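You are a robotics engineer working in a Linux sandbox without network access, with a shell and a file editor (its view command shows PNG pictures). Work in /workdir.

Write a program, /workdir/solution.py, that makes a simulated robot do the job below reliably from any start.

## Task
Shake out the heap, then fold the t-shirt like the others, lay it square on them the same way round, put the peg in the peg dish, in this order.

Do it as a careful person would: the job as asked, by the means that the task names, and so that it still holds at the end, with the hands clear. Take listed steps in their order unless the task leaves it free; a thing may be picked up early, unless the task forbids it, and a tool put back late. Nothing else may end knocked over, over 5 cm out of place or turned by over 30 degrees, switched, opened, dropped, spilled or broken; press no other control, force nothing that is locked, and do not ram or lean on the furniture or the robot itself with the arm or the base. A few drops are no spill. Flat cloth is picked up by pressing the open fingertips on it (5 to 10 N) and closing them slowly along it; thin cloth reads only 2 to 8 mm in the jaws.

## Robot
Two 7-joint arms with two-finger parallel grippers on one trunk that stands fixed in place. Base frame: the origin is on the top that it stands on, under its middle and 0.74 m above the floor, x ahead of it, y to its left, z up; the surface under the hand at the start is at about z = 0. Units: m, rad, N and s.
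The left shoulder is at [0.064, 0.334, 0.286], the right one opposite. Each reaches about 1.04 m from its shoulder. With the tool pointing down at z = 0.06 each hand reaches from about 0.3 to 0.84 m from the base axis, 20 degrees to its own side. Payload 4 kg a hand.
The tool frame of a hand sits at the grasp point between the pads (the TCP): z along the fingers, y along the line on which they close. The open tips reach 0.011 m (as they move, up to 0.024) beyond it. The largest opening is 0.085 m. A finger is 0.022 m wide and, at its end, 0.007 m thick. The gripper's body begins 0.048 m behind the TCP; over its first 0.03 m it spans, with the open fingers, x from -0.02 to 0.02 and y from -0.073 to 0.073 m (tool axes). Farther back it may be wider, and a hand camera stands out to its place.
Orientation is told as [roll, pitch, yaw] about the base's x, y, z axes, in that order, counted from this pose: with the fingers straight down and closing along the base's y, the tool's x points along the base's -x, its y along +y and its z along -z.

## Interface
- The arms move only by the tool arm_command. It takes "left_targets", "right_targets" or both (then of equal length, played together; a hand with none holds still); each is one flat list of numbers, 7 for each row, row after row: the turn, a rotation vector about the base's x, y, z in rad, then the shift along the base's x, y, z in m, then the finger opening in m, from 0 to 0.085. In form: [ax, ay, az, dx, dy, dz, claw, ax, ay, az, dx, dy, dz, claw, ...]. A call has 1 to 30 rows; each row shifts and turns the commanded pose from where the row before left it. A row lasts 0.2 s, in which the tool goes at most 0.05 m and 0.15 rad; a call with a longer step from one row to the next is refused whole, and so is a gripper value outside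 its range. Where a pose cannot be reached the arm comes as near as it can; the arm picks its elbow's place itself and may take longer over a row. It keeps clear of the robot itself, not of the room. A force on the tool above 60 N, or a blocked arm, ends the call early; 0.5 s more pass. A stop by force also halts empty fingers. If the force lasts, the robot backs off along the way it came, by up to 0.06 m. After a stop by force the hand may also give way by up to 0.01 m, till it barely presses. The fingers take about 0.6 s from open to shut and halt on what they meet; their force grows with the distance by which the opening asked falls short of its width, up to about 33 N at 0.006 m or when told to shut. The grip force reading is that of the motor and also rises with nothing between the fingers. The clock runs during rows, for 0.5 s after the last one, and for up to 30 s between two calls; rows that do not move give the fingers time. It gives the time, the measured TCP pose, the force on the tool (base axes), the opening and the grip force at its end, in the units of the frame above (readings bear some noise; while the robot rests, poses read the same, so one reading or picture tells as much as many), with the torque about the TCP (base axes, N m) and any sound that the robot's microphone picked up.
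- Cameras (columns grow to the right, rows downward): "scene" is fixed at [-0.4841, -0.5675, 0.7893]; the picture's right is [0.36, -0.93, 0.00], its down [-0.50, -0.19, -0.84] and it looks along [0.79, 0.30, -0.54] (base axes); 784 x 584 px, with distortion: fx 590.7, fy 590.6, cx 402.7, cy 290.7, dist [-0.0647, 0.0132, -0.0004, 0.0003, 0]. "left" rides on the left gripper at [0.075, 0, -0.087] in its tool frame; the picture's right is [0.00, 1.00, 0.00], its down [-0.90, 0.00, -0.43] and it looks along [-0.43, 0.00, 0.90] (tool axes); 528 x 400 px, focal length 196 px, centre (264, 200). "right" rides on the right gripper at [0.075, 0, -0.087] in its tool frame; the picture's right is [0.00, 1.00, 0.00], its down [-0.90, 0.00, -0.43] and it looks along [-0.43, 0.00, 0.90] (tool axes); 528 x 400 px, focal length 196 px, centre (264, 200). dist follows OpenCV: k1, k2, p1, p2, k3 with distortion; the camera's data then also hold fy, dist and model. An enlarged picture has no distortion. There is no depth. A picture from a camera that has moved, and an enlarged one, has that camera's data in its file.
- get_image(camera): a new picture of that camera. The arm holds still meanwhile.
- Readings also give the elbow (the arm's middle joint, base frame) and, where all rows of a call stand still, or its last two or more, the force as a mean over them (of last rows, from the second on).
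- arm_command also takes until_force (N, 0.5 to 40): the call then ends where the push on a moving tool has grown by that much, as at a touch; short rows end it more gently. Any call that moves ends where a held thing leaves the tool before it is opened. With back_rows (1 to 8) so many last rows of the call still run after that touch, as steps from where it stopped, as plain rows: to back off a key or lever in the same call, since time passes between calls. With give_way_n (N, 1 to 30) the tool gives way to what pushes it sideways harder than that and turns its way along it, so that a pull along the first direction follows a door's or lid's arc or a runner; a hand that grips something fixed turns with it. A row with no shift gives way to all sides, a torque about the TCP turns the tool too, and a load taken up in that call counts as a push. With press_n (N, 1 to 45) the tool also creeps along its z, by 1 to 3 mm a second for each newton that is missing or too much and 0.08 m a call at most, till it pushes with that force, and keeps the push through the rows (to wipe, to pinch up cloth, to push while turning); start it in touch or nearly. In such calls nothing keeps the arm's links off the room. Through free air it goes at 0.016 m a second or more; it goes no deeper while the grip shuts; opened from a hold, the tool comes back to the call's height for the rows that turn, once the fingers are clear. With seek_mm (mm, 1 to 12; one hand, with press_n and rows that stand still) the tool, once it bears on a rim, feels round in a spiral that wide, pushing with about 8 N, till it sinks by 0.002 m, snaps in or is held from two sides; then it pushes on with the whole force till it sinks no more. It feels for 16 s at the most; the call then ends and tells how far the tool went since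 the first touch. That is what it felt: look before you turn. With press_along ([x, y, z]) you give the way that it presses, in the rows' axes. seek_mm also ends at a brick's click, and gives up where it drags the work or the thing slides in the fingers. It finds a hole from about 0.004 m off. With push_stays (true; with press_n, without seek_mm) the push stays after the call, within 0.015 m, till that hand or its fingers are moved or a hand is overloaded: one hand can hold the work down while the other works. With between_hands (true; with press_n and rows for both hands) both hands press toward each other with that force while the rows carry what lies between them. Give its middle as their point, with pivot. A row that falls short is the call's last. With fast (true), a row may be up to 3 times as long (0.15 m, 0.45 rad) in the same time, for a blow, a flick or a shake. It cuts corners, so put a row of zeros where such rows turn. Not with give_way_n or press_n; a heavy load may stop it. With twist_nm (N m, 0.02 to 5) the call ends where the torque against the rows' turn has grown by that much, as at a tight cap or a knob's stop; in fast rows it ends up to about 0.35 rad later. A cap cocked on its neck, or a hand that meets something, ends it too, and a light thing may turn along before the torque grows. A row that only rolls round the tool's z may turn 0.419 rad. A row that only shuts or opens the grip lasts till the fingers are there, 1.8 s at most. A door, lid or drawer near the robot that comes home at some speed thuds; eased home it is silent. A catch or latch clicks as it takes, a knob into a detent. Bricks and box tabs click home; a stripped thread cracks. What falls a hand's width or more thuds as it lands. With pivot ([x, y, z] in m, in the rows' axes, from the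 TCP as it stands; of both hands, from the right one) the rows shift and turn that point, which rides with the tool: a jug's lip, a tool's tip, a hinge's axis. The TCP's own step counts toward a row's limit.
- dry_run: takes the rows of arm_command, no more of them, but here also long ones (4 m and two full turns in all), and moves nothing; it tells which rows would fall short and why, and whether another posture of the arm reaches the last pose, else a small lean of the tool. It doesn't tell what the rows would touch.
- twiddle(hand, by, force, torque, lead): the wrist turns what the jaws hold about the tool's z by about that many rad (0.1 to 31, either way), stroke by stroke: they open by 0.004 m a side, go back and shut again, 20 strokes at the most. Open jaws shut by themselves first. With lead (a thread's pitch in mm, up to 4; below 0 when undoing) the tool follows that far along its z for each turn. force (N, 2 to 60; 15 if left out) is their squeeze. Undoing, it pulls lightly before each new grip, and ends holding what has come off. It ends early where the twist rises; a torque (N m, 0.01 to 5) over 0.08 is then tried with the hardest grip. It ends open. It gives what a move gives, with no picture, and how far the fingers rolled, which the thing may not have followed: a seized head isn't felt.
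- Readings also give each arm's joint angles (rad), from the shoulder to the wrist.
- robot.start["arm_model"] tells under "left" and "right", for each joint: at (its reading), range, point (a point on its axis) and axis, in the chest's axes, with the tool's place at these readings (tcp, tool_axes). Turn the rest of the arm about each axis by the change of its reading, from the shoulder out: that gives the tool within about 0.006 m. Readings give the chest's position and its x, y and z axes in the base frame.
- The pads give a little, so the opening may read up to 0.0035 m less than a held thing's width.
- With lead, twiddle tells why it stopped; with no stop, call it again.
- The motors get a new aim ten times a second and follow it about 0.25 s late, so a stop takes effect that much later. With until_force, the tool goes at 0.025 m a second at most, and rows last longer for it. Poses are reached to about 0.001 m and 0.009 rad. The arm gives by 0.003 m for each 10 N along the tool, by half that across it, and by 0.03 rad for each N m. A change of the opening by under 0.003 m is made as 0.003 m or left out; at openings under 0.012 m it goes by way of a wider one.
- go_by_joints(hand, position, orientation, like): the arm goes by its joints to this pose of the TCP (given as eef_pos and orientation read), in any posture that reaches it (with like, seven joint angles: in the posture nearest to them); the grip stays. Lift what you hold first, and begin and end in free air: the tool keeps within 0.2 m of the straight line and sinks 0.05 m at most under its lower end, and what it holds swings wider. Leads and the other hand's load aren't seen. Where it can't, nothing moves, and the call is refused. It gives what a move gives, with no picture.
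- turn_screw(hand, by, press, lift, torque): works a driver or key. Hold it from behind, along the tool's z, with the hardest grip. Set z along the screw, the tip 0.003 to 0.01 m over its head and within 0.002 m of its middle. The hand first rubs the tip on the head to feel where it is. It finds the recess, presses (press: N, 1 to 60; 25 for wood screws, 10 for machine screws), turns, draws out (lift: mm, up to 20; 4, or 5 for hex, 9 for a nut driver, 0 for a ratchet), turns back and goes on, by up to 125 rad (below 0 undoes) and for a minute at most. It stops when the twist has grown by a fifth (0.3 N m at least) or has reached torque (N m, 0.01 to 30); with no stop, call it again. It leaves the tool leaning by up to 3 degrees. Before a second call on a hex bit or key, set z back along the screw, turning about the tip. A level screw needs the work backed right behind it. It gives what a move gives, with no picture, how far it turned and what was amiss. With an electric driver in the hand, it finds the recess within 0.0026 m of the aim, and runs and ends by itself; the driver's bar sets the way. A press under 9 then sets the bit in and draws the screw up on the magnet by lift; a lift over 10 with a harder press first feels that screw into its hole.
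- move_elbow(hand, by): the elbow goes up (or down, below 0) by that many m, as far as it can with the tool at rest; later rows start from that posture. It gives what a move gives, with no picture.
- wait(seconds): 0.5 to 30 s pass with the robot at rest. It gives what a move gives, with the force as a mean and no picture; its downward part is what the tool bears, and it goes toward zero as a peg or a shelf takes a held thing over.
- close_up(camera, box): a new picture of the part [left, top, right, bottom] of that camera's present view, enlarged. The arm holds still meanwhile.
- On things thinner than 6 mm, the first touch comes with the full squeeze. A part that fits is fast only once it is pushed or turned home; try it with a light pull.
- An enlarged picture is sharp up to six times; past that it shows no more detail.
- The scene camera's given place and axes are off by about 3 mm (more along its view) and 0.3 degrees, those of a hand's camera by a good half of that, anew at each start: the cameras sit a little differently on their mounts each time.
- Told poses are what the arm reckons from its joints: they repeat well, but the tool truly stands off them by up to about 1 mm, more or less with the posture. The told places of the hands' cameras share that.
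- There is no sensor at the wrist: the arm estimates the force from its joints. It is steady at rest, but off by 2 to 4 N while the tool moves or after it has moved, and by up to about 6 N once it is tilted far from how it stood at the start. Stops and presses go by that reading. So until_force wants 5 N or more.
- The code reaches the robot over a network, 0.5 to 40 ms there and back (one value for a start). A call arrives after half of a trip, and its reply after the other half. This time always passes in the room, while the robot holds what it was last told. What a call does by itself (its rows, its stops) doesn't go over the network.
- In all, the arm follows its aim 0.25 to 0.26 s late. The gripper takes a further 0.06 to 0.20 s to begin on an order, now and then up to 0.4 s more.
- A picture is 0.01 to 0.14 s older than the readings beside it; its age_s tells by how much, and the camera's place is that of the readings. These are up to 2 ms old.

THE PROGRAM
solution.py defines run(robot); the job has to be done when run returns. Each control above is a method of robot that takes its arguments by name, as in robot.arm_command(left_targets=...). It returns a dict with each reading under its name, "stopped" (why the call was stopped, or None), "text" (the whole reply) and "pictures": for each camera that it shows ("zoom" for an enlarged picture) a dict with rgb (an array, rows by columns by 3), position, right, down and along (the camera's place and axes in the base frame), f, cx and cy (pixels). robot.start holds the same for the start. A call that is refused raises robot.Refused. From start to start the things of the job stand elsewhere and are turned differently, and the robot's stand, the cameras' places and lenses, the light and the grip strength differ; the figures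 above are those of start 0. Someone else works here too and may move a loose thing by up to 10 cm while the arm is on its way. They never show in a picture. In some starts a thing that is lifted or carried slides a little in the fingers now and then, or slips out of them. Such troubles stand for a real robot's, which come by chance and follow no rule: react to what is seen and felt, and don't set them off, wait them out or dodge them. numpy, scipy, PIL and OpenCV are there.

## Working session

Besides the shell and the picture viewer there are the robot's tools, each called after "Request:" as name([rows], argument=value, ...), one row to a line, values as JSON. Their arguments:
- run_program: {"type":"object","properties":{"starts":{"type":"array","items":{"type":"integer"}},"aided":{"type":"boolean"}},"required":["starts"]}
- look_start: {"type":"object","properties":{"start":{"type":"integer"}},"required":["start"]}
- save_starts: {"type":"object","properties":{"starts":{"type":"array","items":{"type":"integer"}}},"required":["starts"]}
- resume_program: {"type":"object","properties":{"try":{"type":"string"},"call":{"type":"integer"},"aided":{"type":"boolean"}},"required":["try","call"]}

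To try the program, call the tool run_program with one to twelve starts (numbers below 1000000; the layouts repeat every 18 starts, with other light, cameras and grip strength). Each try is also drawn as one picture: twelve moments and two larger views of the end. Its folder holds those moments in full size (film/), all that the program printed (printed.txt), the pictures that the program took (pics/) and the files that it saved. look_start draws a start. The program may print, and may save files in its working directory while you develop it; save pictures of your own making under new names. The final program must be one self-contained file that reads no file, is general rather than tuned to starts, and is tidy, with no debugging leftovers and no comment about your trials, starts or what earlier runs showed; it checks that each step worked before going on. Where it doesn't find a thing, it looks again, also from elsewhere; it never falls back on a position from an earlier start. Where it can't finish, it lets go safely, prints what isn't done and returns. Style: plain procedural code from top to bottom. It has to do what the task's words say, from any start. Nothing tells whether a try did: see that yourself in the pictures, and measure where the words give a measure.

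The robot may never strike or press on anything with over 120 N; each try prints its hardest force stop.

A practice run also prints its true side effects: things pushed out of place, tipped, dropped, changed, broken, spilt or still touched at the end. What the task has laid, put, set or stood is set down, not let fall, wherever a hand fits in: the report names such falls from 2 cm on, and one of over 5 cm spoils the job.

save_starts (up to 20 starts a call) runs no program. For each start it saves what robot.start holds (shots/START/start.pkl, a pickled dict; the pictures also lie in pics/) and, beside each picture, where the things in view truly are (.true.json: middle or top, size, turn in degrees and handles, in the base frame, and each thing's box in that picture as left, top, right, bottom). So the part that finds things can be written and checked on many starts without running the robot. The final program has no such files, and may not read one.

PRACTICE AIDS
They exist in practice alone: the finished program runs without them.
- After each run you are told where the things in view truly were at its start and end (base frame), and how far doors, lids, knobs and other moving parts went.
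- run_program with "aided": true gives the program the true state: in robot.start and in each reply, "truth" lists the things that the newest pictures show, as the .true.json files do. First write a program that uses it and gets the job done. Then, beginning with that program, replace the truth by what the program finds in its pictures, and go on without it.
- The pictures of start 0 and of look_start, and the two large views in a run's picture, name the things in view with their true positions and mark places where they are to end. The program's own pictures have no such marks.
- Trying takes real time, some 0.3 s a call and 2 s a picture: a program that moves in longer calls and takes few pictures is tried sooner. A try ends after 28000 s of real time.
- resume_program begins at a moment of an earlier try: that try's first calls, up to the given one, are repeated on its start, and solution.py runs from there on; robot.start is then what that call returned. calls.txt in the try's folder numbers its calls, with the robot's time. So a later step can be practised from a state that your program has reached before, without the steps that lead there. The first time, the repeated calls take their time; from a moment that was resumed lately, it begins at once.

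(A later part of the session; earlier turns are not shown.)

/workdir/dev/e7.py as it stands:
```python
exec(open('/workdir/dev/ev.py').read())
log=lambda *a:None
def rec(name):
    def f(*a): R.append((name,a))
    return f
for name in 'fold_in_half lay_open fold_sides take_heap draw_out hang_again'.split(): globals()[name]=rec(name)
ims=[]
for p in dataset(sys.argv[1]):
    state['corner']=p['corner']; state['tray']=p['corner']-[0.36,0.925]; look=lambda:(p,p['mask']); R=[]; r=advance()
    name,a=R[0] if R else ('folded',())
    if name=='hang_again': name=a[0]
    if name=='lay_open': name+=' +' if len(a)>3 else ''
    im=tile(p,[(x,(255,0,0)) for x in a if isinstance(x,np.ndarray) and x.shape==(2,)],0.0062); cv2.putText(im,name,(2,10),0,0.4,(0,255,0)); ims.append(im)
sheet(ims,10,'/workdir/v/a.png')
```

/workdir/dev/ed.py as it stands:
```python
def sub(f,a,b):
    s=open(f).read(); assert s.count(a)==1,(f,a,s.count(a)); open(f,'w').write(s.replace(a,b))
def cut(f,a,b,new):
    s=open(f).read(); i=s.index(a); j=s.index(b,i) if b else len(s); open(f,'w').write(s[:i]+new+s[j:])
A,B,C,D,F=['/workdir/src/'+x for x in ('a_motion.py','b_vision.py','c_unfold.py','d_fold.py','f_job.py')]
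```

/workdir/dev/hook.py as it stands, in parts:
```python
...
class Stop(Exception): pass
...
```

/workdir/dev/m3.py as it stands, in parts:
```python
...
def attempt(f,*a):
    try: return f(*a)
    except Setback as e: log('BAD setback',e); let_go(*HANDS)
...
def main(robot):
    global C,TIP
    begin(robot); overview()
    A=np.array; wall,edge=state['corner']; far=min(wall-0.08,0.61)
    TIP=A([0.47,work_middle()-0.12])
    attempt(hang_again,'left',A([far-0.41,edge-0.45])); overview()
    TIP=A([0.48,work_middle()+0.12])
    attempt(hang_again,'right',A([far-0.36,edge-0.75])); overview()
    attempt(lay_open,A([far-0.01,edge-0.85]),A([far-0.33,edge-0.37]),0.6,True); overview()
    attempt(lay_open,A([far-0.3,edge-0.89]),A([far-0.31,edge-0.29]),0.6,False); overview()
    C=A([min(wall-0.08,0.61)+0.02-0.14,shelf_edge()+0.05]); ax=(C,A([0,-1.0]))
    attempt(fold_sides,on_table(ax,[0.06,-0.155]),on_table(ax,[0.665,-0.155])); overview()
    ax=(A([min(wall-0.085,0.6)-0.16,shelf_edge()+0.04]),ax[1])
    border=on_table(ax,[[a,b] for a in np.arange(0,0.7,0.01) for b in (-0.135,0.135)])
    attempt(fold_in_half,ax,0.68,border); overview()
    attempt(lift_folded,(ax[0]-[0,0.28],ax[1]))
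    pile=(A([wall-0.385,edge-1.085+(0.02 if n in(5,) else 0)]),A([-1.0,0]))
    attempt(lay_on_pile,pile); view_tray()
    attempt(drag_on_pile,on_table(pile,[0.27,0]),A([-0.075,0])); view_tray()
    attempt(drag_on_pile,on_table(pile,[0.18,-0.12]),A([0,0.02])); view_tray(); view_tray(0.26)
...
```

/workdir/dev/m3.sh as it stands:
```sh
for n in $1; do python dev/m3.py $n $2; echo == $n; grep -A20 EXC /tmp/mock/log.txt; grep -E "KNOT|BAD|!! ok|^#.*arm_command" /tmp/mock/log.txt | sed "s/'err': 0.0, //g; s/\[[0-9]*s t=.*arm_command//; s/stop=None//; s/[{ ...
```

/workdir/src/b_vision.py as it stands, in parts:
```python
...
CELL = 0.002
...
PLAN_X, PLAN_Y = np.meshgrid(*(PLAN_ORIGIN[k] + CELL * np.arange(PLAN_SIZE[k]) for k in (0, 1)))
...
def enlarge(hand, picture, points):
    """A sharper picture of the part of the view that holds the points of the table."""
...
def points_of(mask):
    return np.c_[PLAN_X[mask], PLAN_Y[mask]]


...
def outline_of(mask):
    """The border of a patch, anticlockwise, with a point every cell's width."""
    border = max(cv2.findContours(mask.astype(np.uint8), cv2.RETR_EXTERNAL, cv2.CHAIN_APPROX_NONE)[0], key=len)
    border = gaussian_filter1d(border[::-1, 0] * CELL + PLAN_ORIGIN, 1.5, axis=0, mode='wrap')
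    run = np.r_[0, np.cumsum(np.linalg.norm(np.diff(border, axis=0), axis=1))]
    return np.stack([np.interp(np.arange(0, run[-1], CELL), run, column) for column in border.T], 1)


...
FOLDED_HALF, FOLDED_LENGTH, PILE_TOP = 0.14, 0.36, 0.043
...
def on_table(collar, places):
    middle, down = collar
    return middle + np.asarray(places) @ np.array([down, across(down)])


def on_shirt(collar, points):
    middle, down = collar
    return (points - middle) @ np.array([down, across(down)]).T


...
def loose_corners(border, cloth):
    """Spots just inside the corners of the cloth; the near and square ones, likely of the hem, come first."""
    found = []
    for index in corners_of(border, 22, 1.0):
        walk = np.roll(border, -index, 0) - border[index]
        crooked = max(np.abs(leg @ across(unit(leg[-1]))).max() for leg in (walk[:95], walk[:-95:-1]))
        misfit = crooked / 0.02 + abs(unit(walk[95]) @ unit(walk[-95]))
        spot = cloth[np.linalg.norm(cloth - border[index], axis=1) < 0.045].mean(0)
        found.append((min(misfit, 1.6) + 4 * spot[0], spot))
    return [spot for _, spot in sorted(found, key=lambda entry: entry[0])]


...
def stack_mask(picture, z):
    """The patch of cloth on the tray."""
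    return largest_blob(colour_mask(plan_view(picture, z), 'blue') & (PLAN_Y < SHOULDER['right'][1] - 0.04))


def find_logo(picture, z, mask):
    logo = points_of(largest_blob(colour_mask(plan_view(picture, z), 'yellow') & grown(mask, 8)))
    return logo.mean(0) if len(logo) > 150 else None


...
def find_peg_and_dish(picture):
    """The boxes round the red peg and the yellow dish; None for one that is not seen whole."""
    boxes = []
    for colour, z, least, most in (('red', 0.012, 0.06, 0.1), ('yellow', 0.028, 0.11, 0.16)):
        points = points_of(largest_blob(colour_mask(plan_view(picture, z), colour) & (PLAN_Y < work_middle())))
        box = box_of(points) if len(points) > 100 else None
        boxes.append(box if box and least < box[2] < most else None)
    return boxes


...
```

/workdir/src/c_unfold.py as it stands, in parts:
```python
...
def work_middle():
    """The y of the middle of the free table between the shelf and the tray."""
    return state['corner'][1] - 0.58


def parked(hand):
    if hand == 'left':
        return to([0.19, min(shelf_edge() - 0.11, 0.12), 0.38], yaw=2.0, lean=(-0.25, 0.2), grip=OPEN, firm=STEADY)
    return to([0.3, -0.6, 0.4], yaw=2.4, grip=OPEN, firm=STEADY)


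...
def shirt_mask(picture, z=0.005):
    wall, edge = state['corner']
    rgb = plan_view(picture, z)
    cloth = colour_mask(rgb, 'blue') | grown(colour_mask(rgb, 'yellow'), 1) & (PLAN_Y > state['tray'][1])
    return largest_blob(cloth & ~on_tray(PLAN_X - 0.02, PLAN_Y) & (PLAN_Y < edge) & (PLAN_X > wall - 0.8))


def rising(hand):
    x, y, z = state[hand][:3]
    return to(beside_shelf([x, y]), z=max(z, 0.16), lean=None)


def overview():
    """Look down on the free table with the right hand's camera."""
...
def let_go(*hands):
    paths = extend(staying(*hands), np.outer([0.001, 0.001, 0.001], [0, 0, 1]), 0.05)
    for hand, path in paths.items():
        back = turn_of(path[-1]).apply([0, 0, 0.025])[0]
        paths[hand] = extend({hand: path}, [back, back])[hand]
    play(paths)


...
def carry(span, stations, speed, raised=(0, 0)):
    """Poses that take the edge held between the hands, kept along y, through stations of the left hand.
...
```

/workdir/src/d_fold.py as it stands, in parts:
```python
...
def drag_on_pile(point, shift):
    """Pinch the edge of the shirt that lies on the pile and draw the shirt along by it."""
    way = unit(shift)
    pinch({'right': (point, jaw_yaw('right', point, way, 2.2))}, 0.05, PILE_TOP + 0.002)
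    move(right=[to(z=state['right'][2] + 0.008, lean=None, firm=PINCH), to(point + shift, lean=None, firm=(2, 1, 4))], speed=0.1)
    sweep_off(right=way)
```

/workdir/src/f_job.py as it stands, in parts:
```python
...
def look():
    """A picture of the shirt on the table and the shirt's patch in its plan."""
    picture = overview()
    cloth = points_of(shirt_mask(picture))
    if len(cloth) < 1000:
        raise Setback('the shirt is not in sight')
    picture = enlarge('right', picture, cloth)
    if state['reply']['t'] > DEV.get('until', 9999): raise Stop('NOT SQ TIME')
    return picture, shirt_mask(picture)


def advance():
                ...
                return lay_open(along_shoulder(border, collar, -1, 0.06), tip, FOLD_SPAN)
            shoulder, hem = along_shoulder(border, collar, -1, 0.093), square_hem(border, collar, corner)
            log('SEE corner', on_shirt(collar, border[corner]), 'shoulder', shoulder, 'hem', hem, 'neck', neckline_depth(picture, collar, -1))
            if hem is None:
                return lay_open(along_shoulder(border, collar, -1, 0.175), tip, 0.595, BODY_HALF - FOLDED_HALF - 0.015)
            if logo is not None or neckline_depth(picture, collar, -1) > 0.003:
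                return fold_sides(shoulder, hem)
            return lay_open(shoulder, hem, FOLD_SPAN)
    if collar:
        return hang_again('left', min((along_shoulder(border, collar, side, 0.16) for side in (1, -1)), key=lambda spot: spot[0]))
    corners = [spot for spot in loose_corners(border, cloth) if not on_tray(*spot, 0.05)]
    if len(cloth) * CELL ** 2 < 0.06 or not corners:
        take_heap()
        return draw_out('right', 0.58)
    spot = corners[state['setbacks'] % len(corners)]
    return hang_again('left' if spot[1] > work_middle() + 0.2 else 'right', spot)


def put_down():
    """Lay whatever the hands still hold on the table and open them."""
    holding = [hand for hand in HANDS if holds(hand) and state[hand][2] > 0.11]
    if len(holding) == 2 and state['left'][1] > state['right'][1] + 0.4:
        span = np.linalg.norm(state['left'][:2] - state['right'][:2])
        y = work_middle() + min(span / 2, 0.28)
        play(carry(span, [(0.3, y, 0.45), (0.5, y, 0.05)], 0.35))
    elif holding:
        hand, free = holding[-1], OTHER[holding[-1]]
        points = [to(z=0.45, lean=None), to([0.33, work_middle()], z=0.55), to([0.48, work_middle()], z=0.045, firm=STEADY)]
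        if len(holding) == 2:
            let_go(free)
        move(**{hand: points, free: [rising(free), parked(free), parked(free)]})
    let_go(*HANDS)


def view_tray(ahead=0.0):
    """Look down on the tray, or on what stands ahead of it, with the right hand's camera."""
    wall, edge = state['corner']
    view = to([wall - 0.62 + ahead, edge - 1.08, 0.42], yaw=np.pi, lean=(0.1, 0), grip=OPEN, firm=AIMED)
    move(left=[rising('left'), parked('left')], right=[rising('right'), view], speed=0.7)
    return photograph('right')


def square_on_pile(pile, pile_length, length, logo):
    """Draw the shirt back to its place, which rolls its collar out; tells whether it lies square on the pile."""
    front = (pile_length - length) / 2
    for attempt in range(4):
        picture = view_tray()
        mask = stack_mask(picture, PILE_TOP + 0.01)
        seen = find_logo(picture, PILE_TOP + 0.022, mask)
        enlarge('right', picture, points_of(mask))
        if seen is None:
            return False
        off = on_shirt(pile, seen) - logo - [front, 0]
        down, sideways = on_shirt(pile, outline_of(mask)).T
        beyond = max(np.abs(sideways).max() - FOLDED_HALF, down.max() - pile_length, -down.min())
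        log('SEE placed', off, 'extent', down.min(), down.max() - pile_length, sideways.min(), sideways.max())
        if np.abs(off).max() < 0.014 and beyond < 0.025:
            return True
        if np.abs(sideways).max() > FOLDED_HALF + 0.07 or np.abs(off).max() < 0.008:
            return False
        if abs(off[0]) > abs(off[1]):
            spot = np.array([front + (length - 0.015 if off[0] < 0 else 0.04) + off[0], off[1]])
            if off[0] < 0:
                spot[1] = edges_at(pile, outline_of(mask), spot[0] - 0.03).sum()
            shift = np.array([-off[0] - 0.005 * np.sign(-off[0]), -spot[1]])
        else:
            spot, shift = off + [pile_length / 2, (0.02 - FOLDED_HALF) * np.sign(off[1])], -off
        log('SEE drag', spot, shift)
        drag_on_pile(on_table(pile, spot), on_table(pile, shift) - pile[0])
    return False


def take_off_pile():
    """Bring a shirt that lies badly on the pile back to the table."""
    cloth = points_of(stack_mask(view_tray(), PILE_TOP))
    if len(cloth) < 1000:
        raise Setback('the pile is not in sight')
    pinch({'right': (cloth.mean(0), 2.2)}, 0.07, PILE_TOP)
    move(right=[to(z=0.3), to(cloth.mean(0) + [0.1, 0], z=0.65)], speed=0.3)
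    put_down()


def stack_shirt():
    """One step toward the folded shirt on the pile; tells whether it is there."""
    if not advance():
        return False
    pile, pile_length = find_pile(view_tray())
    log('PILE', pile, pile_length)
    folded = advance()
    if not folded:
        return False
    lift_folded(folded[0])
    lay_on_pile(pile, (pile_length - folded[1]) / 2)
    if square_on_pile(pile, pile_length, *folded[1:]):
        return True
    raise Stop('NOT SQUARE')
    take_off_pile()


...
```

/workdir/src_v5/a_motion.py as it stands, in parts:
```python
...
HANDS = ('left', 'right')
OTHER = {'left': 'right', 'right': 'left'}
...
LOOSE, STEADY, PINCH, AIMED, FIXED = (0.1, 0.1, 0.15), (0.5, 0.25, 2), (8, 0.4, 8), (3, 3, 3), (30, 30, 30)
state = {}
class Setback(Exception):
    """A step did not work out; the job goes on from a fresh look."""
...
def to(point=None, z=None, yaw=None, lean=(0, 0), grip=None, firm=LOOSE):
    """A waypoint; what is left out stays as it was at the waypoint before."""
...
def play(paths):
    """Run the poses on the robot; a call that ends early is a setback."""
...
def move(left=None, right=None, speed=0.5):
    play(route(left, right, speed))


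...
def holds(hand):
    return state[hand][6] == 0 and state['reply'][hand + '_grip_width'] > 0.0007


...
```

```bash
cd /workdir; python - <<'E'
exec(open('dev/ed.py').read())
f='dev/m3.py'
sub(f,"A([far-0.33,edge-0.37]),0.6,True)","A([far-0.33,edge-0.37]),0.595,0.083)")
sub(f,"A([far-0.31,edge-0.29]),0.6,False)","A([far-0.31,edge-0.29]),0.63)")
sub(f,"attempt(lay_on_pile,pile)","attempt(lay_on_pile,pile,0.0)")
E
time bash dev/m3.sh "0 1 5 9 14" xxx "BAD|=="; python dev/e7.py '027*'
```

```text
== 0
BAD noway left -0.0536448721891485 (np.int64(13), np.int64(4)) (18, 17) [0.367 0.159 0.351]
BAD meet -0.03734137227129912 (np.int64(3), np.int64(11), np.int64(13)) attempt>lay_open>pinch_pair>pinch>route
#30 attempt>lay_open>pinch_pair>pinch rows=15 !! BAD dt=4.6 arm=0.029 left room -0.043, j6 0.071, lim -0.004, right room 0.079, j6 0.873, lim 0.329
#31 attempt>lay_open>pinch_pair>pinch rows=9 !! BAD dt=2.3 arm=0.029 left room 0.029, j6 0.448, lim -0.004, right room 0.079, j6 0.873, lim 0.777
BAD noway left -0.04355587176635582 (np.int64(4), np.int64(4)) (22, 17) [0.355 0.161 0.398]
#32 attempt>lay_open>lay_out rows=30 !! BAD dt=7.9 arm=0.096 left room -0.031, j6 0.419, lim 0.014, right room 0.093, j6 0.715, lim 0.137
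#37 attempt>lay_open>pinch_pair>pinch rows=15 !! BAD dt=5.0 arm=0.101 left room 0.053, j6 -1.209, lim 0.292, right room 0.079, j6 0.191, lim 0.289
#38 attempt>lay_open>pinch_pair>pinch rows=9 !! BAD dt=2.3 arm=0.129 left room 0.053, j6 -0.665, lim 0.957, right room 0.079, j6 0.191, lim 0.623
BAD meet -0.015227739160262793 (np.int64(8), np.int64(12), np.int64(12)) attempt>lay_open>lay_out>carry>route
#39 attempt>lay_open>lay_out rows=21 !! BAD dt=6.2 arm=0.048 left room 0.087, j6 -0.561, lim 0.08, right room 0.104, j6 0.099, lim 0.101
== 1
BAD noway left -0.02589462065700883 (np.int64(12), np.int64(4)) (17, 17) [0.389 0.238 0.393]
BAD meet -0.03239453183164377 (np.int64(3), np.int64(10), np.int64(13)) attempt>lay_open>pinch_pair>pinch>route
#31 attempt>lay_open>pinch_pair>pinch rows=17 !! BAD dt=5.4 arm=0.007 left room -0.028, j6 0.24, lim -0.004, right room 0.079, j6 0.763, lim 0.31
#32 attempt>lay_open>pinch_pair>pinch rows=9 !! BAD dt=2.3 arm=0.007 left room 0.001, j6 1.08, lim 0.473, right room 0.079, j6 0.804, lim 1.025
BAD noway left -0.012666591541928063 (np.int64(2), np.int64(3)) (22, 17) [0.332 0.243 0.388]
#33 attempt>lay_open>lay_out rows=30 !! BAD dt=8.5 arm=0.052 left room 0.014, j6 0.591, lim -0.002, right room 0.089, j6 0.413, lim 0.141
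BAD meet -0.028847572711740058 (np.int64(5), np.int64(8), np.int64(8)) attempt>lay_open>pinch_pair>pinch>route
#40 attempt>lay_open>pinch_pair>pinch rows=12 !! BAD dt=4.5 arm=0.061 left err 0.02, room 0.095, j6 1.341, lim 0.258, right room 0.079, j6 0.388, lim 0.325
BAD meet -0.05199188181683536 (np.int64(5), np.int64(7), np.int64(9)) attempt>lay_open>lay_out>carry>route
#42 attempt>lay_open>lay_out rows=23 !! BAD dt=7.9 arm=0.012 left room 0.049, j6 1.641, lim -0.004, right room 0.081, j6 0.141, lim 0.091
#43 attempt>lay_open>lay_out rows=22 !! BAD dt=5.1 arm=0.497 left room 0.009, j6 0.508, lim 0.127, right room 0.048, j6 1.144, lim 0.144
#44 attempt>lay_open>lay_out>let_go rows=6 !! BAD dt=1.7 arm=0.550 left room 0.008, j6 0.508, lim 0.575, right room 0.039, j6 1.195, lim 0.752
== 5
BAD noway left -0.031781938931055013 (np.int64(15), np.int64(4)) (18, 17) [0.385 0.191 0.338]
BAD meet -0.030027088191158492 (np.int64(3), np.int64(11), np.int64(13)) attempt>lay_open>pinch_pair>pinch>route
#30 attempt>lay_open>pinch_pair>pinch rows=17 !! BAD dt=4.8 arm=0.013 left room -0.012, j6 0.143, lim 0.022, right room 0.077, j6 0.507, lim 0.324
#31 attempt>lay_open>pinch_pair>pinch rows=9 !! BAD dt=2.3 arm=0.028 left room -0.001, j6 1.03, lim 0.022, right room 0.077, j6 0.507, lim 0.702
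BAD noway left -0.020713167367856077 (np.int64(2), np.int64(4)) (22, 17) [0.366 0.174 0.386]
#32 attempt>lay_open>lay_out rows=30 !! BAD dt=9.5 arm=0.033 left room 0.015, j6 0.733, lim 0.069, right room 0.091, j6 -0.092, lim 0.127
#38 attempt>lay_open>pinch_pair>pinch rows=12 !! BAD dt=3.7 arm=0.090 left room 0.055, j6 -0.678, lim 0.532, right room 0.073, j6 0.251, lim 0.341
#39 attempt>lay_open>pinch_pair>pinch rows=9 !! BAD dt=2.3 arm=0.120 left room 0.055, j6 -0.678, lim 1.035, right room 0.073, j6 0.74, lim 0.876
BAD meet -0.007663403918842147 (np.int64(9), np.int64(16), np.int64(16)) attempt>lay_open>lay_out>carry>route
#40 attempt>lay_open>lay_out rows=30 !! BAD dt=7.1 arm=0.017 left room 0.068, j6 -0.661, lim 0.015, right room 0.049, j6 0.753, lim 0.052
#41 attempt>lay_open>lay_out rows=15 !! BAD dt=3.6 arm=0.528 left room 0.01, j6 1.284, lim 0.011, right room 0.122, j6 1.779, lim 0.088
== 9
BAD meet -0.03699831268412046 (np.int64(3), np.int64(11), np.int64(12)) attempt>lay_open>pinch_pair>pinch>route
#32 attempt>lay_open>pinch_pair>pinch rows=19 !! BAD dt=5.3 arm=0.048 left err 0.008, room 0.013, j6 -0.753, lim 0.275, right room 0.08, j6 0.288, lim 0.303
#33 attempt>lay_open>pinch_pair>pinch rows=9 !! BAD dt=2.3 arm=0.130 left room 0.013, j6 -0.753, lim 0.53, right room 0.08, j6 0.288, lim 0.448
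BAD meet -0.05846795188269414 (np.int64(4), np.int64(5), np.int64(8)) attempt>lay_open>lay_out>carry>route
#34 attempt>lay_open>lay_out rows=27 !! BAD dt=7.8 arm=0.060 left room -0.001, j6 -0.716, lim 0.161, right room 0.07, j6 0.351, lim 0.109
BAD meet 0.0025237886235221912 (np.int64(15), np.int64(8), np.int64(0)) attempt>lay_open>pinch_pair>pinch>route
#41 attempt>lay_open>pinch_pair>pinch rows=14 !! BAD dt=4.8 arm=0.095 left room 0.063, j6 -0.91, lim 0.316, right room 0.066, j6 -0.384, lim 0.301
#42 attempt>lay_open>pinch_pair>pinch rows=9 !! BAD dt=2.3 arm=0.103 left room 0.063, j6 0.029, lim 1.073, right room 0.066, j6 -0.352, lim 0.449
BAD meet 0.0027921927089885543 (np.int64(9), np.int64(14), np.int64(14)) attempt>lay_open>lay_out>carry>route
#43 attempt>lay_open>lay_out rows=21 !! BAD dt=6.1 arm=0.047 left room 0.07, j6 -0.516, lim 0.038, right room 0.094, j6 -0.197, lim 0.058
== 14
BAD meet -0.03095411992624124 (np.int64(4), np.int64(11), np.int64(12)) attempt>lay_open>pinch_pair>pinch>route
#33 attempt>lay_open>pinch_pair>pinch rows=19 !! BAD dt=5.4 arm=0.047 left err 0.017, room 0.014, j6 -0.715, lim 0.27, right room 0.082, j6 0.404, lim 0.297
#34 attempt>lay_open>pinch_pair>pinch rows=9 !! BAD dt=2.3 arm=0.094 left room 0.014, j6 -0.715, lim 0.598, right room 0.082, j6 0.404, lim 0.542
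BAD meet -0.044278372487839855 (np.int64(5), np.int64(7), np.int64(9)) attempt>lay_open>lay_out>carry>route
#35 attempt>lay_open>lay_out rows=27 !! BAD dt=7.5 arm=0.014 left room 0.011, j6 -0.618, lim -0.002, right room 0.104, j6 0.435, lim 0.3
#37 attempt>lay_open>lay_out>let_go rows=6 !! BAD dt=1.7 arm=0.349 left room 0.008, j6 1.435, lim 0.488, right room 0.057, j6 0.809, lim 0.892
BAD meet -0.03163366495686504 (np.int64(3), np.int64(9), np.int64(10)) attempt>lay_open>pinch_pair>pinch>route
#41 attempt>lay_open>pinch_pair>pinch rows=11 !! BAD dt=3.7 arm=0.071 left err 0.021, room 0.095, j6 1.253, lim 0.262, right room 0.053, j6 0.369, lim 0.332
BAD meet -0.022346609371902235 (np.int64(8), np.int64(12), np.int64(12)) attempt>lay_open>lay_out>carry>route
#43 attempt>lay_open>lay_out rows=30 !! BAD dt=8.3 arm=0.013 left room 0.052, j6 1.298, lim -0.004, right err 0.023, room 0.076, j6 0.387, lim -0.002
BAD noway left -0.0017488474112972892 (np.int64(10), np.int64(16)) (15, 17) [0.515 0.158 0.372]
#58 attempt>fold_in_half>pinch rows=11 !! BAD dt=3.2 arm=0.108 left room 0.029, j6 1.714, lim 0.174, right room 0.031, j6 0.57, lim 0.358
#59 attempt>fold_in_half>pinch rows=8 !! BAD dt=2.1 arm=0.113 left room 0.096, j6 1.714, lim 0.32, right room 0.032, j6 0.57, lim 0.863
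real	0m40.231s
user	0m58.066s
sys	0m0.443s
```

View /workdir/v/a.png

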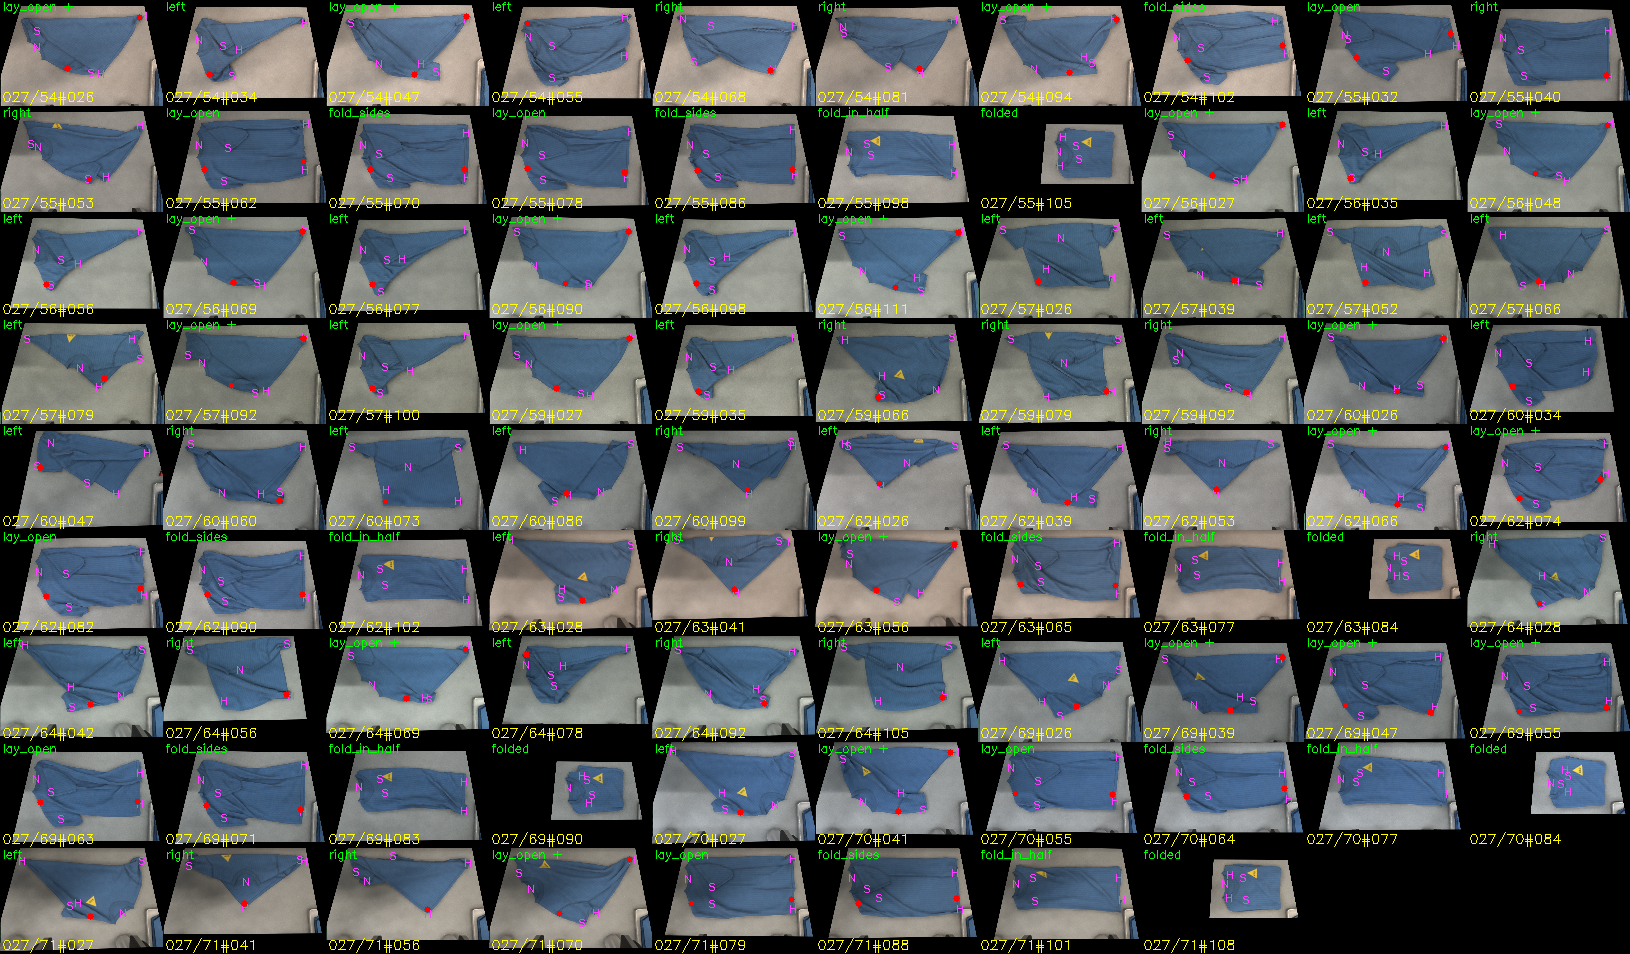

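```bash
cd /workdir; python - <<'E'
exec(open('dev/ed.py').read())
f='dev/m3.py'
sub(f,"A([far-0.01,edge-0.85]),A([far-0.33,edge-0.37]),0.595","A([far-0.38,edge-0.5]),A([far-0.01,edge-0.88]),0.595")
sub(f,"A([far-0.3,edge-0.89]),A([far-0.31,edge-0.29])","A([far-0.31,edge-0.29]),A([far-0.3,edge-0.89])")
E
time bash dev/m3.sh "0 1 5 9 14" xxx "BAD|=="; cat dev/x3.py; tail -30 runs/028_start23/log.txt | cut -c1-200
```

```text
== 0
== 1
== 5
== 9
== 14
PILE = (np.array([0.352, -0.59]), np.array([-0.998, -0.059]))
def peek():
    p = view_tray(); m = stack_mask(p, PILE_TOP + 0.01); d, s = on_shirt(PILE, outline_of(m)).T
    logo = find_logo(p, PILE_TOP + 0.022, m)
    log('PLACED', np.array([d.min(), d.max(), s.min(), s.max()]), logo is not None and on_shirt(PILE, logo))
    enlarge('right', p, on_table(PILE, [[-0.08, -0.18], [-0.08, 0.18], [0.4, -0.18], [0.4, 0.18]]))
def fold_in_half(axis, length, border):
    line = length / 2 + 0.016
    sides = dict(zip(HANDS, edges_at(axis, border, line) + [INSET, -INSET]))
    pinch({hand: (on_table(axis, [line, sides[hand]]), heading(axis[1]) + 1.5 * np.pi) for hand in HANDS}, 0.05)
    stations = [(0.26, 0.14), (0.05, 0.205), (0.05, 0.206), (0.26, 0.22), (0.43, 0.175), (0.56, 0.085), (0.64, 0.04)]
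    move(speed=0.3, **{hand: [to(on_table(axis, [down, sides[hand]]), z=z, firm=(0.6, 1, 4)) for down, z in stations]
                       for hand in HANDS})
    check_holds(*HANDS)
    sweep_off(axis[1])
def lift_folded(axis, down, opening):
    facing = heading(-axis[1])
    spots = {hand: (on_table(axis, [down, side * GRIP_SPAN / 2]), facing + CARRY_YAW[hand])
             for hand, side in zip(HANDS, (-1, 1))}
    pinch(spots, opening, 0.002, leans={'left': (0.4, 0.06), 'right': (0, 0)} if CARRY_YAW['right'] < 2 else {'left': (0.06, -0.3), 'right': (0, 0)})
    x, y = on_table(axis, [down, 0])
    stations = [(x, y - 0.04, 0.16, facing), (x - 0.01, y - 0.12, 0.3, 1.2), (0.42, y - 0.2, 0.38, 0.6)]
    play(abreast(stations, 0.3, [(0.3, -0.2), (0.1, 0)]))
    check_holds(*HANDS)
def lay_on_pile(pile, ends):
    facing = heading(-pile[1])
    rear = pile[0][0] - np.interp(pile[0][1], [-0.65, -0.57], [0.09, 0.15])
    def stations(places):
        return [(*on_table(pile, [down, 0]), z, facing) for down, z in places]
    leans = [(-0.3, -1.15), (0, -0.1)]
    play(abreast([(0.36, pile[0][1] + 0.14, 0.38, 0)] + stations([(rear - 0.16, 0.38), (rear, 0.38)]), 0.3, leans))
    check_holds(*HANDS)
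    places = [(rear - 0.16, 0.38), (rear - 0.16, 0.38), (rear, 0.38), (rear, 0.33), (rear - 0.03, 0.22), (rear - 0.07, 0.16)]
    play(abreast(stations(places), [0.4, 1, 0.4, 1, 1, 1], [state[hand][3:5] for hand in HANDS], (0.5, 1, 2)))
    play(abreast(stations(ends), 0.15, [(0.07, -0.45), (0, 0)]))
def sweep_apart(ways):
    paths = route(speed=[0.018, 0.085, 0.17], **{hand: [to(state[hand][:3] + shift, lean=None, firm=(2, 1, 4))
                  for shift in np.c_[np.outer([0.01, 0.035, 0.035], way), [0.003, 0.015, 0.05]]] for hand, way in ways.items()})
    for path in paths.values(): path[:, 6] = 0.03
    play(paths)
def packet():
    picture, mask = look(); border = outline_of(mask); collar = find_collar(border) or find_half_collar(border)
    shape = folded_shape(border, collar); log('SHAPE', shape, on_shirt(shape[0], find_logo(picture, 0.022, mask)))
    return shape[0], shape[1], border
def transfer(axis):
    global GRIP_SPAN
    if VAR == 1:
        CARRY_YAW.update(left=0, right=np.pi); GRIP_SPAN = 0.22
        lift_folded(axis, 0.08, 0.055); lay_on_pile(PILE, [(0.075, 0.085)])
        photograph('right'); sweep_apart({'left': -across(PILE[1]), 'right': across(PILE[1])}); peek()
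    if VAR == 2:
        lift_folded(axis, 0.048, 0.075); lay_on_pile(PILE, [(0.05, 0.13), (0.045, 0.085)])
        photograph('right'); sweep_off(-PILE[1]); peek()
def main(robot):
    restore(robot, '011_start23', 51); DEV['snap'] = 'lift_folded>call|lay_on_pile>call'
    state['tray'] = state['corner'] - [0.36, 0.925]
    fold_in_half(*packet())
    transfer(packet()[0])
     l [ 0.336 -0.125  0.028] o=[ 0.07 -0.18] F=[-0.1, 1.0, 11.3] w=0.0559 f=2.6 q=[ 0.82  0.8  -0.28  1.75  0.37  0.45  0.2 ] 
     r [ 0.554 -0.112  0.028] o=[-0.   -0.11] F=[-2.0, -1.2, 7.8] w=0.0559 f=2.4 q=[ 0.07  1.04 -0.77  1.42  0.86  1.09  0.56]
#63 [1249s t=148.9 cpu=0.00] arm_command transfer>lift_folded>pinch rows=8 stop=None 
     l [ 0.342 -0.124  0.034] o=[ 0.08 -0.18] F=[6.8, -0.8, 9.8] w=0.0092 f=32.6 q=[ 0.81  0.78 -0.28  1.74  0.37  0.46  0.21] 
     r [ 0.55  -0.11   0.033] o=[-0.  -0.1] F=[-9.2, -0.2, 10.8] w=0.0078 f=20.1 q=[ 0.07  1.03 -0.77  1.43  0.84  1.09  0.56]
#64 [1303s t=151.5 cpu=0.06] arm_command transfer>lift_folded rows=10 stop=None 
     l [ 0.347 -0.225  0.371] o=[ 0.4  -0.27] F=[5.3, -8.5, -1.8] w=0.0081 f=31.2 q=[ 0.98  0.5  -0.46  1.17  0.6   1.19  1.02] 
     r [ 0.482 -0.403  0.375] o=[ 0.09 -0.07] F=[-5.9, 10.2, -0.7] w=0.007 f=18.9 q=[-0.78  0.3  -0.89  1.4   0.31  1.46  0.51]
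#66 [1351s t=154.4 cpu=0.16] arm_command transfer>lay_on_pile rows=10 stop=None 
     l [ 0.141 -0.483  0.367] o=[-0.69 -0.64] F=[2.0, -13.8, -1.8] w=0.0078 f=29.9 q=[ 0.91  1.23 -1.19  0.55 -0.04  1.05  1.84] 
     r [ 0.144 -0.705  0.377] o=[-0.01 -0.49] F=[-0.6, 13.1, -1.1] w=0.0067 f=17.7 q=[-1.59 -0.17 -0.31  1.91  0.13  0.91  1.24]
#68 [1393s t=156.7 cpu=0.16] arm_command transfer>lay_on_pile rows=8 stop=None 
     l [ 0.204 -0.479  0.152] o=[-0.71 -0.63] F=[0.9, -11.0, -1.6] w=0.007 f=29.3 q=[ 0.86  1.57 -1.21  0.46 -0.05  1.09  2.26] 
     r [ 0.21  -0.704  0.16 ] o=[ 0.04 -0.28] F=[-2.0, 10.2, 0.9] w=0.0067 f=17.0 q=[-1.48  0.3  -0.44  2.14  0.48  0.5   0.75]
#70 [1419s t=158.3 cpu=0.05] arm_command transfer>lay_on_pile rows=4 stop=None 
     l [ 0.273 -0.477  0.085] o=[-0.19 -0.5 ] F=[0.2, -10.1, 0.3] w=0.007 f=28.3 q=[ 1.03  1.32 -0.7   0.52  0.33  0.95  1.89] 
     r [ 0.283 -0.702  0.085] o=[ 0.07 -0.1 ] F=[-2.1, 10.3, 0.1] w=0.0067 f=16.4 q=[-1.35  0.58 -0.43  1.97  0.44  0.55  0.68]
#72 [1423s t=0.0 cpu=0.02] get_image transfer>photograph 
     T {'centre': [0.161, -0.597, 0.059], 'top_z': 0.099, 'own_corners': [[0.301, -0.532, 0.05], [0.316, -0.681, 0.052], [0.148, -0.556, 0.052], [0.18, -0.633, 0.054]], 'lies_open': 0.27, 'neck': [0.3
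#73 [1447s t=160.9 cpu=0.03] arm_command transfer>sweep_apart rows=6 stop=None 
     l [ 0.274 -0.437  0.133] o=[-0.19 -0.46] F=[-1.4, -0.2, -0.4] w=0.03 f=0.1 q=[ 0.97  1.2  -0.73  0.68  0.35  1.    1.82] 
     r [ 0.285 -0.742  0.137] o=[ 0.05 -0.14] F=[-2.1, -0.1, -1.6] w=0.0296 f=0.2 q=[-1.38  0.54 -0.46  1.83  0.4   0.72  0.76]
#74 [1449s t=163.4 cpu=0.06] arm_command transfer>peek>view_tray rows=8 stop=None 
     l [0.189 0.118 0.38 ] o=[-0.3   0.26] F=[-1.4, -0.7, -0.4] w=0.0847 f=0.0 q=[ 0.7   0.14 -0.26  1.56 -0.06  1.84  0.19] 
     r [ 0.121 -0.596  0.42 ] o=[ 0.09 -0.  ] F=[-1.5, 0.8, -1.6] w=0.0851 f=0.1 q=[-1.9  -0.11 -0.38  1.59 -0.13  1.64  1.51]
#75 [1450s t=0.0 cpu=0.00] get_image transfer>peek>view_tray>photograph 
     T {'centre': [0.16, -0.598, 0.058], 'top_z': 0.085, 'own_corners': [[0.294, -0.54, 0.049], [0.315, -0.683, 0.051], [0.148, -0.556, 0.052], [0.18, -0.634, 0.054]], 'lies_open': 0.28, 'neck': [0.34
PLACED [-0.012  0.353 -0.155  0.145] [0.19  0.091]
#76 [1451s t=0.0 cpu=0.03] close_up transfer>peek>enlarge 
     T {'centre': [0.16, -0.598, 0.058], 'top_z': 0.085, 'own_corners': [[0.294, -0.54, 0.049], [0.315, -0.683, 0.051], [0.148, -0.556, 0.052], [0.18, -0.634, 0.054]], 'lies_open': 0.28, 'neck': [0.34
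real	0m37.411s
user	0m50.368s
sys	0m0.414s
```

```bash
cd /workdir; for d in runs/027_start{55,62,63,69,70,71}; do echo $d $(grep -o "'lies_open': [0-9.]*" $d/log.txt | uniq | awk '{print $2}'); done; grep -m1 "T {" runs/027_start63/log.txt | cut -c1-900; tail -5 runs/027_start63/printed.txt | cut -c1-600; ls runs/027_start63 | head -20; cat shots/0/pics/*scene.true.json 2>/dev/null | head -c 2500
```

```text
runs/027_start55 0.12 0.16 0.13 0.17 0.58 0.7 0.24 0.52 0.72 0.69 0.67 0.5 0.28
runs/027_start62 0.12 0.16 0.36 0.3 0.55 0.18 0.36 0.23 0.56 0.65 0.7 0.64 0.5
runs/027_start63 0.12 0.16 0.25 0.57 0.21 0.42 0.26 0.55 0.68 0.5 0.28 0.27 0.28
runs/027_start69 0.12 0.15 0.24 0.55 0.22 0.57 0.67 0.66 0.6 0.65 0.47 0.26 0.25 0.26
runs/027_start70 0.12 0.15 0.26 0.58 0.21 0.61 0.68 0.66 0.53 0.28 0.33
runs/027_start71 0.12 0.16 0.26 0.55 0.17 0.39 0.28 0.43 0.19 0.54 0.69 0.66 0.5 0.28
     T {'centre': [0.081, -0.165, 0.041], 'top_z': 0.132, 'own_corners': [[0.176, -0.153, 0.009], [0.073, -0.187, 0.001], [0.168, -0.058, 0.008], [0.156, -0.229, 0.001]], 'lies_open': 0.12, 'neck': [-0.024, -0.131, 0.004]}
calls.txt
film
film.png
log.txt
p003_view_tray_right.pkl
p006_overview_right.pkl
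p007_look_rightz.pkl
p009_overview_right.pkl
p013_take_lowest_tip_left.pkl
p019_take_lowest_tip_right.pkl
p027_overview_right.pkl
p028_look_rightz.pkl
p033_take_lowest_tip_right.pkl
p040_overview_right.pkl
p041_look_rightz.pkl
p047_take_lowest_tip_left.pkl
p055_overview_right.pkl
p056_look_rightz.pkl
p064_overview_right.pkl
p065_look_rightz.pkl
{"time_s": 0.0, "things": [{"name": "blue work t-shirt", "centre": [0.169, -0.135, 0.041], "corners": [[0.07, -0.071, 0.008], [0.093, -0.264, 0.009], [0.271, -0.205, 0.009], [0.234, -0.051, 0.06]], "top_z": 0.132, "own_corners": [[0.074, -0.147, 0.009], [0.177, -0.113, 0.001], [0.082, -0.242, 0.008], [0.095, -0.071, 0.001]], "lies_open": 0.12, "neck": [0.275, -0.169, 0.004], "box": [240, 350, 353, 482]}, {"name": "peg", "centre": [0.498, -0.551, 0.009], "size": [0.014, 0.08, 0.018], "yaw": 123.0, "tilt": 0, "foot_top_z": [0.0, 0.018], "box": [556, 356, 580, 388]}, {"name": "peg dish", "top": [0.485, -0.714, 0.004], "size": [0.119, 0.099], "yaw": -112.0}, {"name": "peg dish", "centre": [0.485, -0.714, 0.015], "size": [0.125, 0.105, 0.03], "yaw": -112.0, "tilt": 0, "foot_top_z": [0.0, 0.03], "box": [611, 362, 693, 425]}, {"name": "laundry tote", "centre": [0.517, 0.355, 0.423], "size": [0.31, 0.24, 0.085], "yaw": -95.0, "tilt": 0, "foot_top_z": [0.38, 0.465], "box": [98, 82, 262, 166]}, {"name": "folded work t-shirt", "centre": [0.164, -0.662, 0.033], "size": [0.286, 0.372, 0.02], "yaw": -92.0, "tilt": 0, "foot_top_z": [0.024, 0.043], "box": [498, 418, 711, 599]}, {"name": "folded work t-shirt", "centre": [0.178, -0.662, 0.013], "size": [0.286, 0.372, 0.02], "yaw": -93.0, "tilt": 0, "foot_top_z": [0.0, 0.026], "box": [492, 449, 545, 599]}, {"name": "shirt tray", "centre": [0.169, -0.661, 0.013], "size": [0.335, 0.4, 0.026], "yaw": -92.0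, "tilt": 0, "foot_top_z": [0.0, 0.026], "box": [467, 399, 731, 599]}]}
```

```bash
cd /workdir; python - <<'E'
exec(open('dev/ed.py').read())
cut(F,"def square_on_pile","def take_off_pile",'''def square_on_pile(pile, pile_length, length, logo):
    """Draw the shirt to its place if it has landed a little off; tells whether it lies square on the pile."""
    front = (pile_length - length) / 2
    for attempt in range(3):
        picture = view_tray()
        mask = stack_mask(picture, PILE_TOP + 0.01)
        seen = find_logo(picture, PILE_TOP + 0.022, mask)
        enlarge('right', picture, points_of(mask))
        if seen is None:
            return False
        off = on_shirt(pile, seen) - logo - [front, 0]
        down, sideways = on_shirt(pile, outline_of(mask)).T
        beyond = max(np.abs(sideways).max() - FOLDED_HALF, down.max() - pile_length, -down.min())
        log('SEE placed', off, 'extent', np.array([down.min(), down.max() - pile_length, sideways.min(), sideways.max()]))
        if np.abs(off).max() < 0.02:
            return beyond < 0.025
        if np.abs(off).max() > 0.08:
            return False
        if abs(off[0]) > abs(off[1]):
            spot = off + [front + (length - 0.015 if off[0] < 0 else 0.04), 0]
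        else:
            spot = off + [pile_length / 2, (0.02 - FOLDED_HALF) * np.sign(off[1])]
        log('SEE drag', spot, -off)
        drag_on_pile(on_table(pile, spot), on_table(pile, -off) - pile[0])
    return False


''')
sub(F,'''    picture = overview()
    cloth = points_of(shirt_mask(picture))
    if len(cloth) < 1000:
        raise Setback('the shirt is not in sight')
''','''    picture = overview()
    cloth = points_of(shirt_mask(picture))
    if len(cloth) < 1000:
        take_off_pile()
        raise Setback('the shirt was not on the table')
''')
sub(F,"    raise Stop('NOT SQUARE')\n","    log('NOT SQUARE')\n")
sub(F,'''    if collar:
        return hang_again''','''    if collar and len(cloth) * CELL ** 2 > 0.17:
        return hang_again''')
cut(F,"def put_down","def view_tray",'''def put_down():
    """Lay whatever the hands still hold on the table and open them."""
    holding = [hand for hand in HANDS if holds(hand) and state[hand][2] > 0.11]
    try:
        if len(holding) == 2 and state['left'][1] > state['right'][1] + 0.4:
            span = np.linalg.norm(state['left'][:2] - state['right'][:2])
            y = work_middle() + min(span / 2, 0.28)
            play(carry(span, [(0.3, y, 0.45), (0.5, y, 0.05)], 0.35))
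        elif holding:
            hand, free = holding[-1], OTHER[holding[-1]]
            points = [to(z=0.45, lean=None), to([0.33, work_middle()], z=0.55), to([0.48, work_middle()], z=0.04, firm=STEADY)]
            if len(holding) == 2:
                let_go(free)
            move(**{hand: points, free: [rising(free), parked(free), parked(free)]})
    finally:
        let_go(*HANDS)


''')
sub(B,"(PLAN_Y < work_middle())","(PLAN_Y < work_middle() + 0.1)")
sub(B,"4 * spot[0], spot))","4 * spot[0] + 3 * max(spot[1] - work_middle(), 0), spot))")
E
python dev/e7.py '027*'; grep -n "fell short" -B8 runs/027_start70/log.txt | cut -c1-220 | head -30;  grep -n "no clear way" -B8 runs/027_start59/log.txt | cut -c1-220 | head -30
```

```text
102-     T {'centre': [0.451, -0.039, 0.007], 'top_z': 0.041, 'own_corners': [[0.58, -0.441, 0.011], [0.322, -0.105, 0.002], [0.536, 0.256, 0.011], [0.217, -0.242, 0.001]], 'lies_open': 0.61, 'neck': [0.267, 0.13, 0.002]
103-SEE area 0.207 collar (array([0.255, 0.137]), array([ 0.819, -0.573]))
104-SEE logo [0.162 0.102] shape (array([0.282, 0.177]), array([ 0.599, -0.801])) 0.5363393445807079 0.18054807391337335
105-SEE corner [ 0.595 -0.281] shoulder [ 0.222 -0.014] hem None neck 0.07995105
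106-#42 [1664s t=113.0 cpu=0.17] arm_command keep_at>stack_shirt>advance>lay_open>pinch_pair>pinch rows=11 stop=None 
107-     l [ 0.217 -0.003  0.185] o=[-0.15  0.07] F=[-0.8, 0.0, -0.5] w=0.0603 f=0.0 q=[ 1.51  0.42  0.64  1.84 -0.36  1.13  0.19] 
108-     r [ 0.578 -0.415  0.151] o=[ 0.43 -0.81] F=[1.5, -1.3, -2.6] w=0.0603 f=0.1 q=[-0.02  0.96 -0.64  1.95  1.7   1.63 -2.49]
109-     !! left hand out of reach, approached as far as the arm can row 5 (row 5: the arm would meet the other arm; short by 0.038 m and 0.052 rad)
110:SETBACK a hand fell short
233-#90 [4087s t=267.4 cpu=0.05] arm_command keep_at>stack_shirt>advance>look>overview rows=6 stop=None 
234-     l [0.19  0.116 0.38 ] o=[-0.18  0.11] F=[0.6, 0.6, 0.5] w=0.0852 f=0.0 q=[ 0.78 -0.   -0.15  1.65 -0.08  1.7   0.22] 
235-     r [ 0.33  -0.099  0.5  ] o=[0.13 0.01] F=[-0.7, 0.8, 0.3] w=0.0852 f=0.0 q=[ 1.46  0.05  0.75  1.2   0.04  1.79 -0.69]
236-#91 [4088s t=0.0 cpu=0.00] get_image keep_at>stack_shirt>advance>look>overview>photograph 
237-     T {'centre': [0.485, -0.01, 0.009], 'top_z': 0.036, 'own_corners': [[0.619, -0.393, 0.002], [0.256, -0.179, 0.002], [0.476, 0.269, 0.009], [0.308, -0.058, 0.001]], 'lies_open': 0.48, 'neck': [0.519, 0.243, 0.002
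238-#92 [4089s t=0.0 cpu=0.02] close_up keep_at>stack_shirt>advance>look>enlarge 
239-     T {'centre': [0.485, -0.01, 0.009], 'top_z': 0.036, 'own_corners': [[0.619, -0.393, 0.002], [0.256, -0.179, 0.002], [0.476, 0.269, 0.009], [0.308, -0.058, 0.001]], 'lies_open': 0.48, 'neck': [0.519, 0.243, 0.002
240-SEE area 0.164 collar None
241:SETBACK the left arm has no clear way
```

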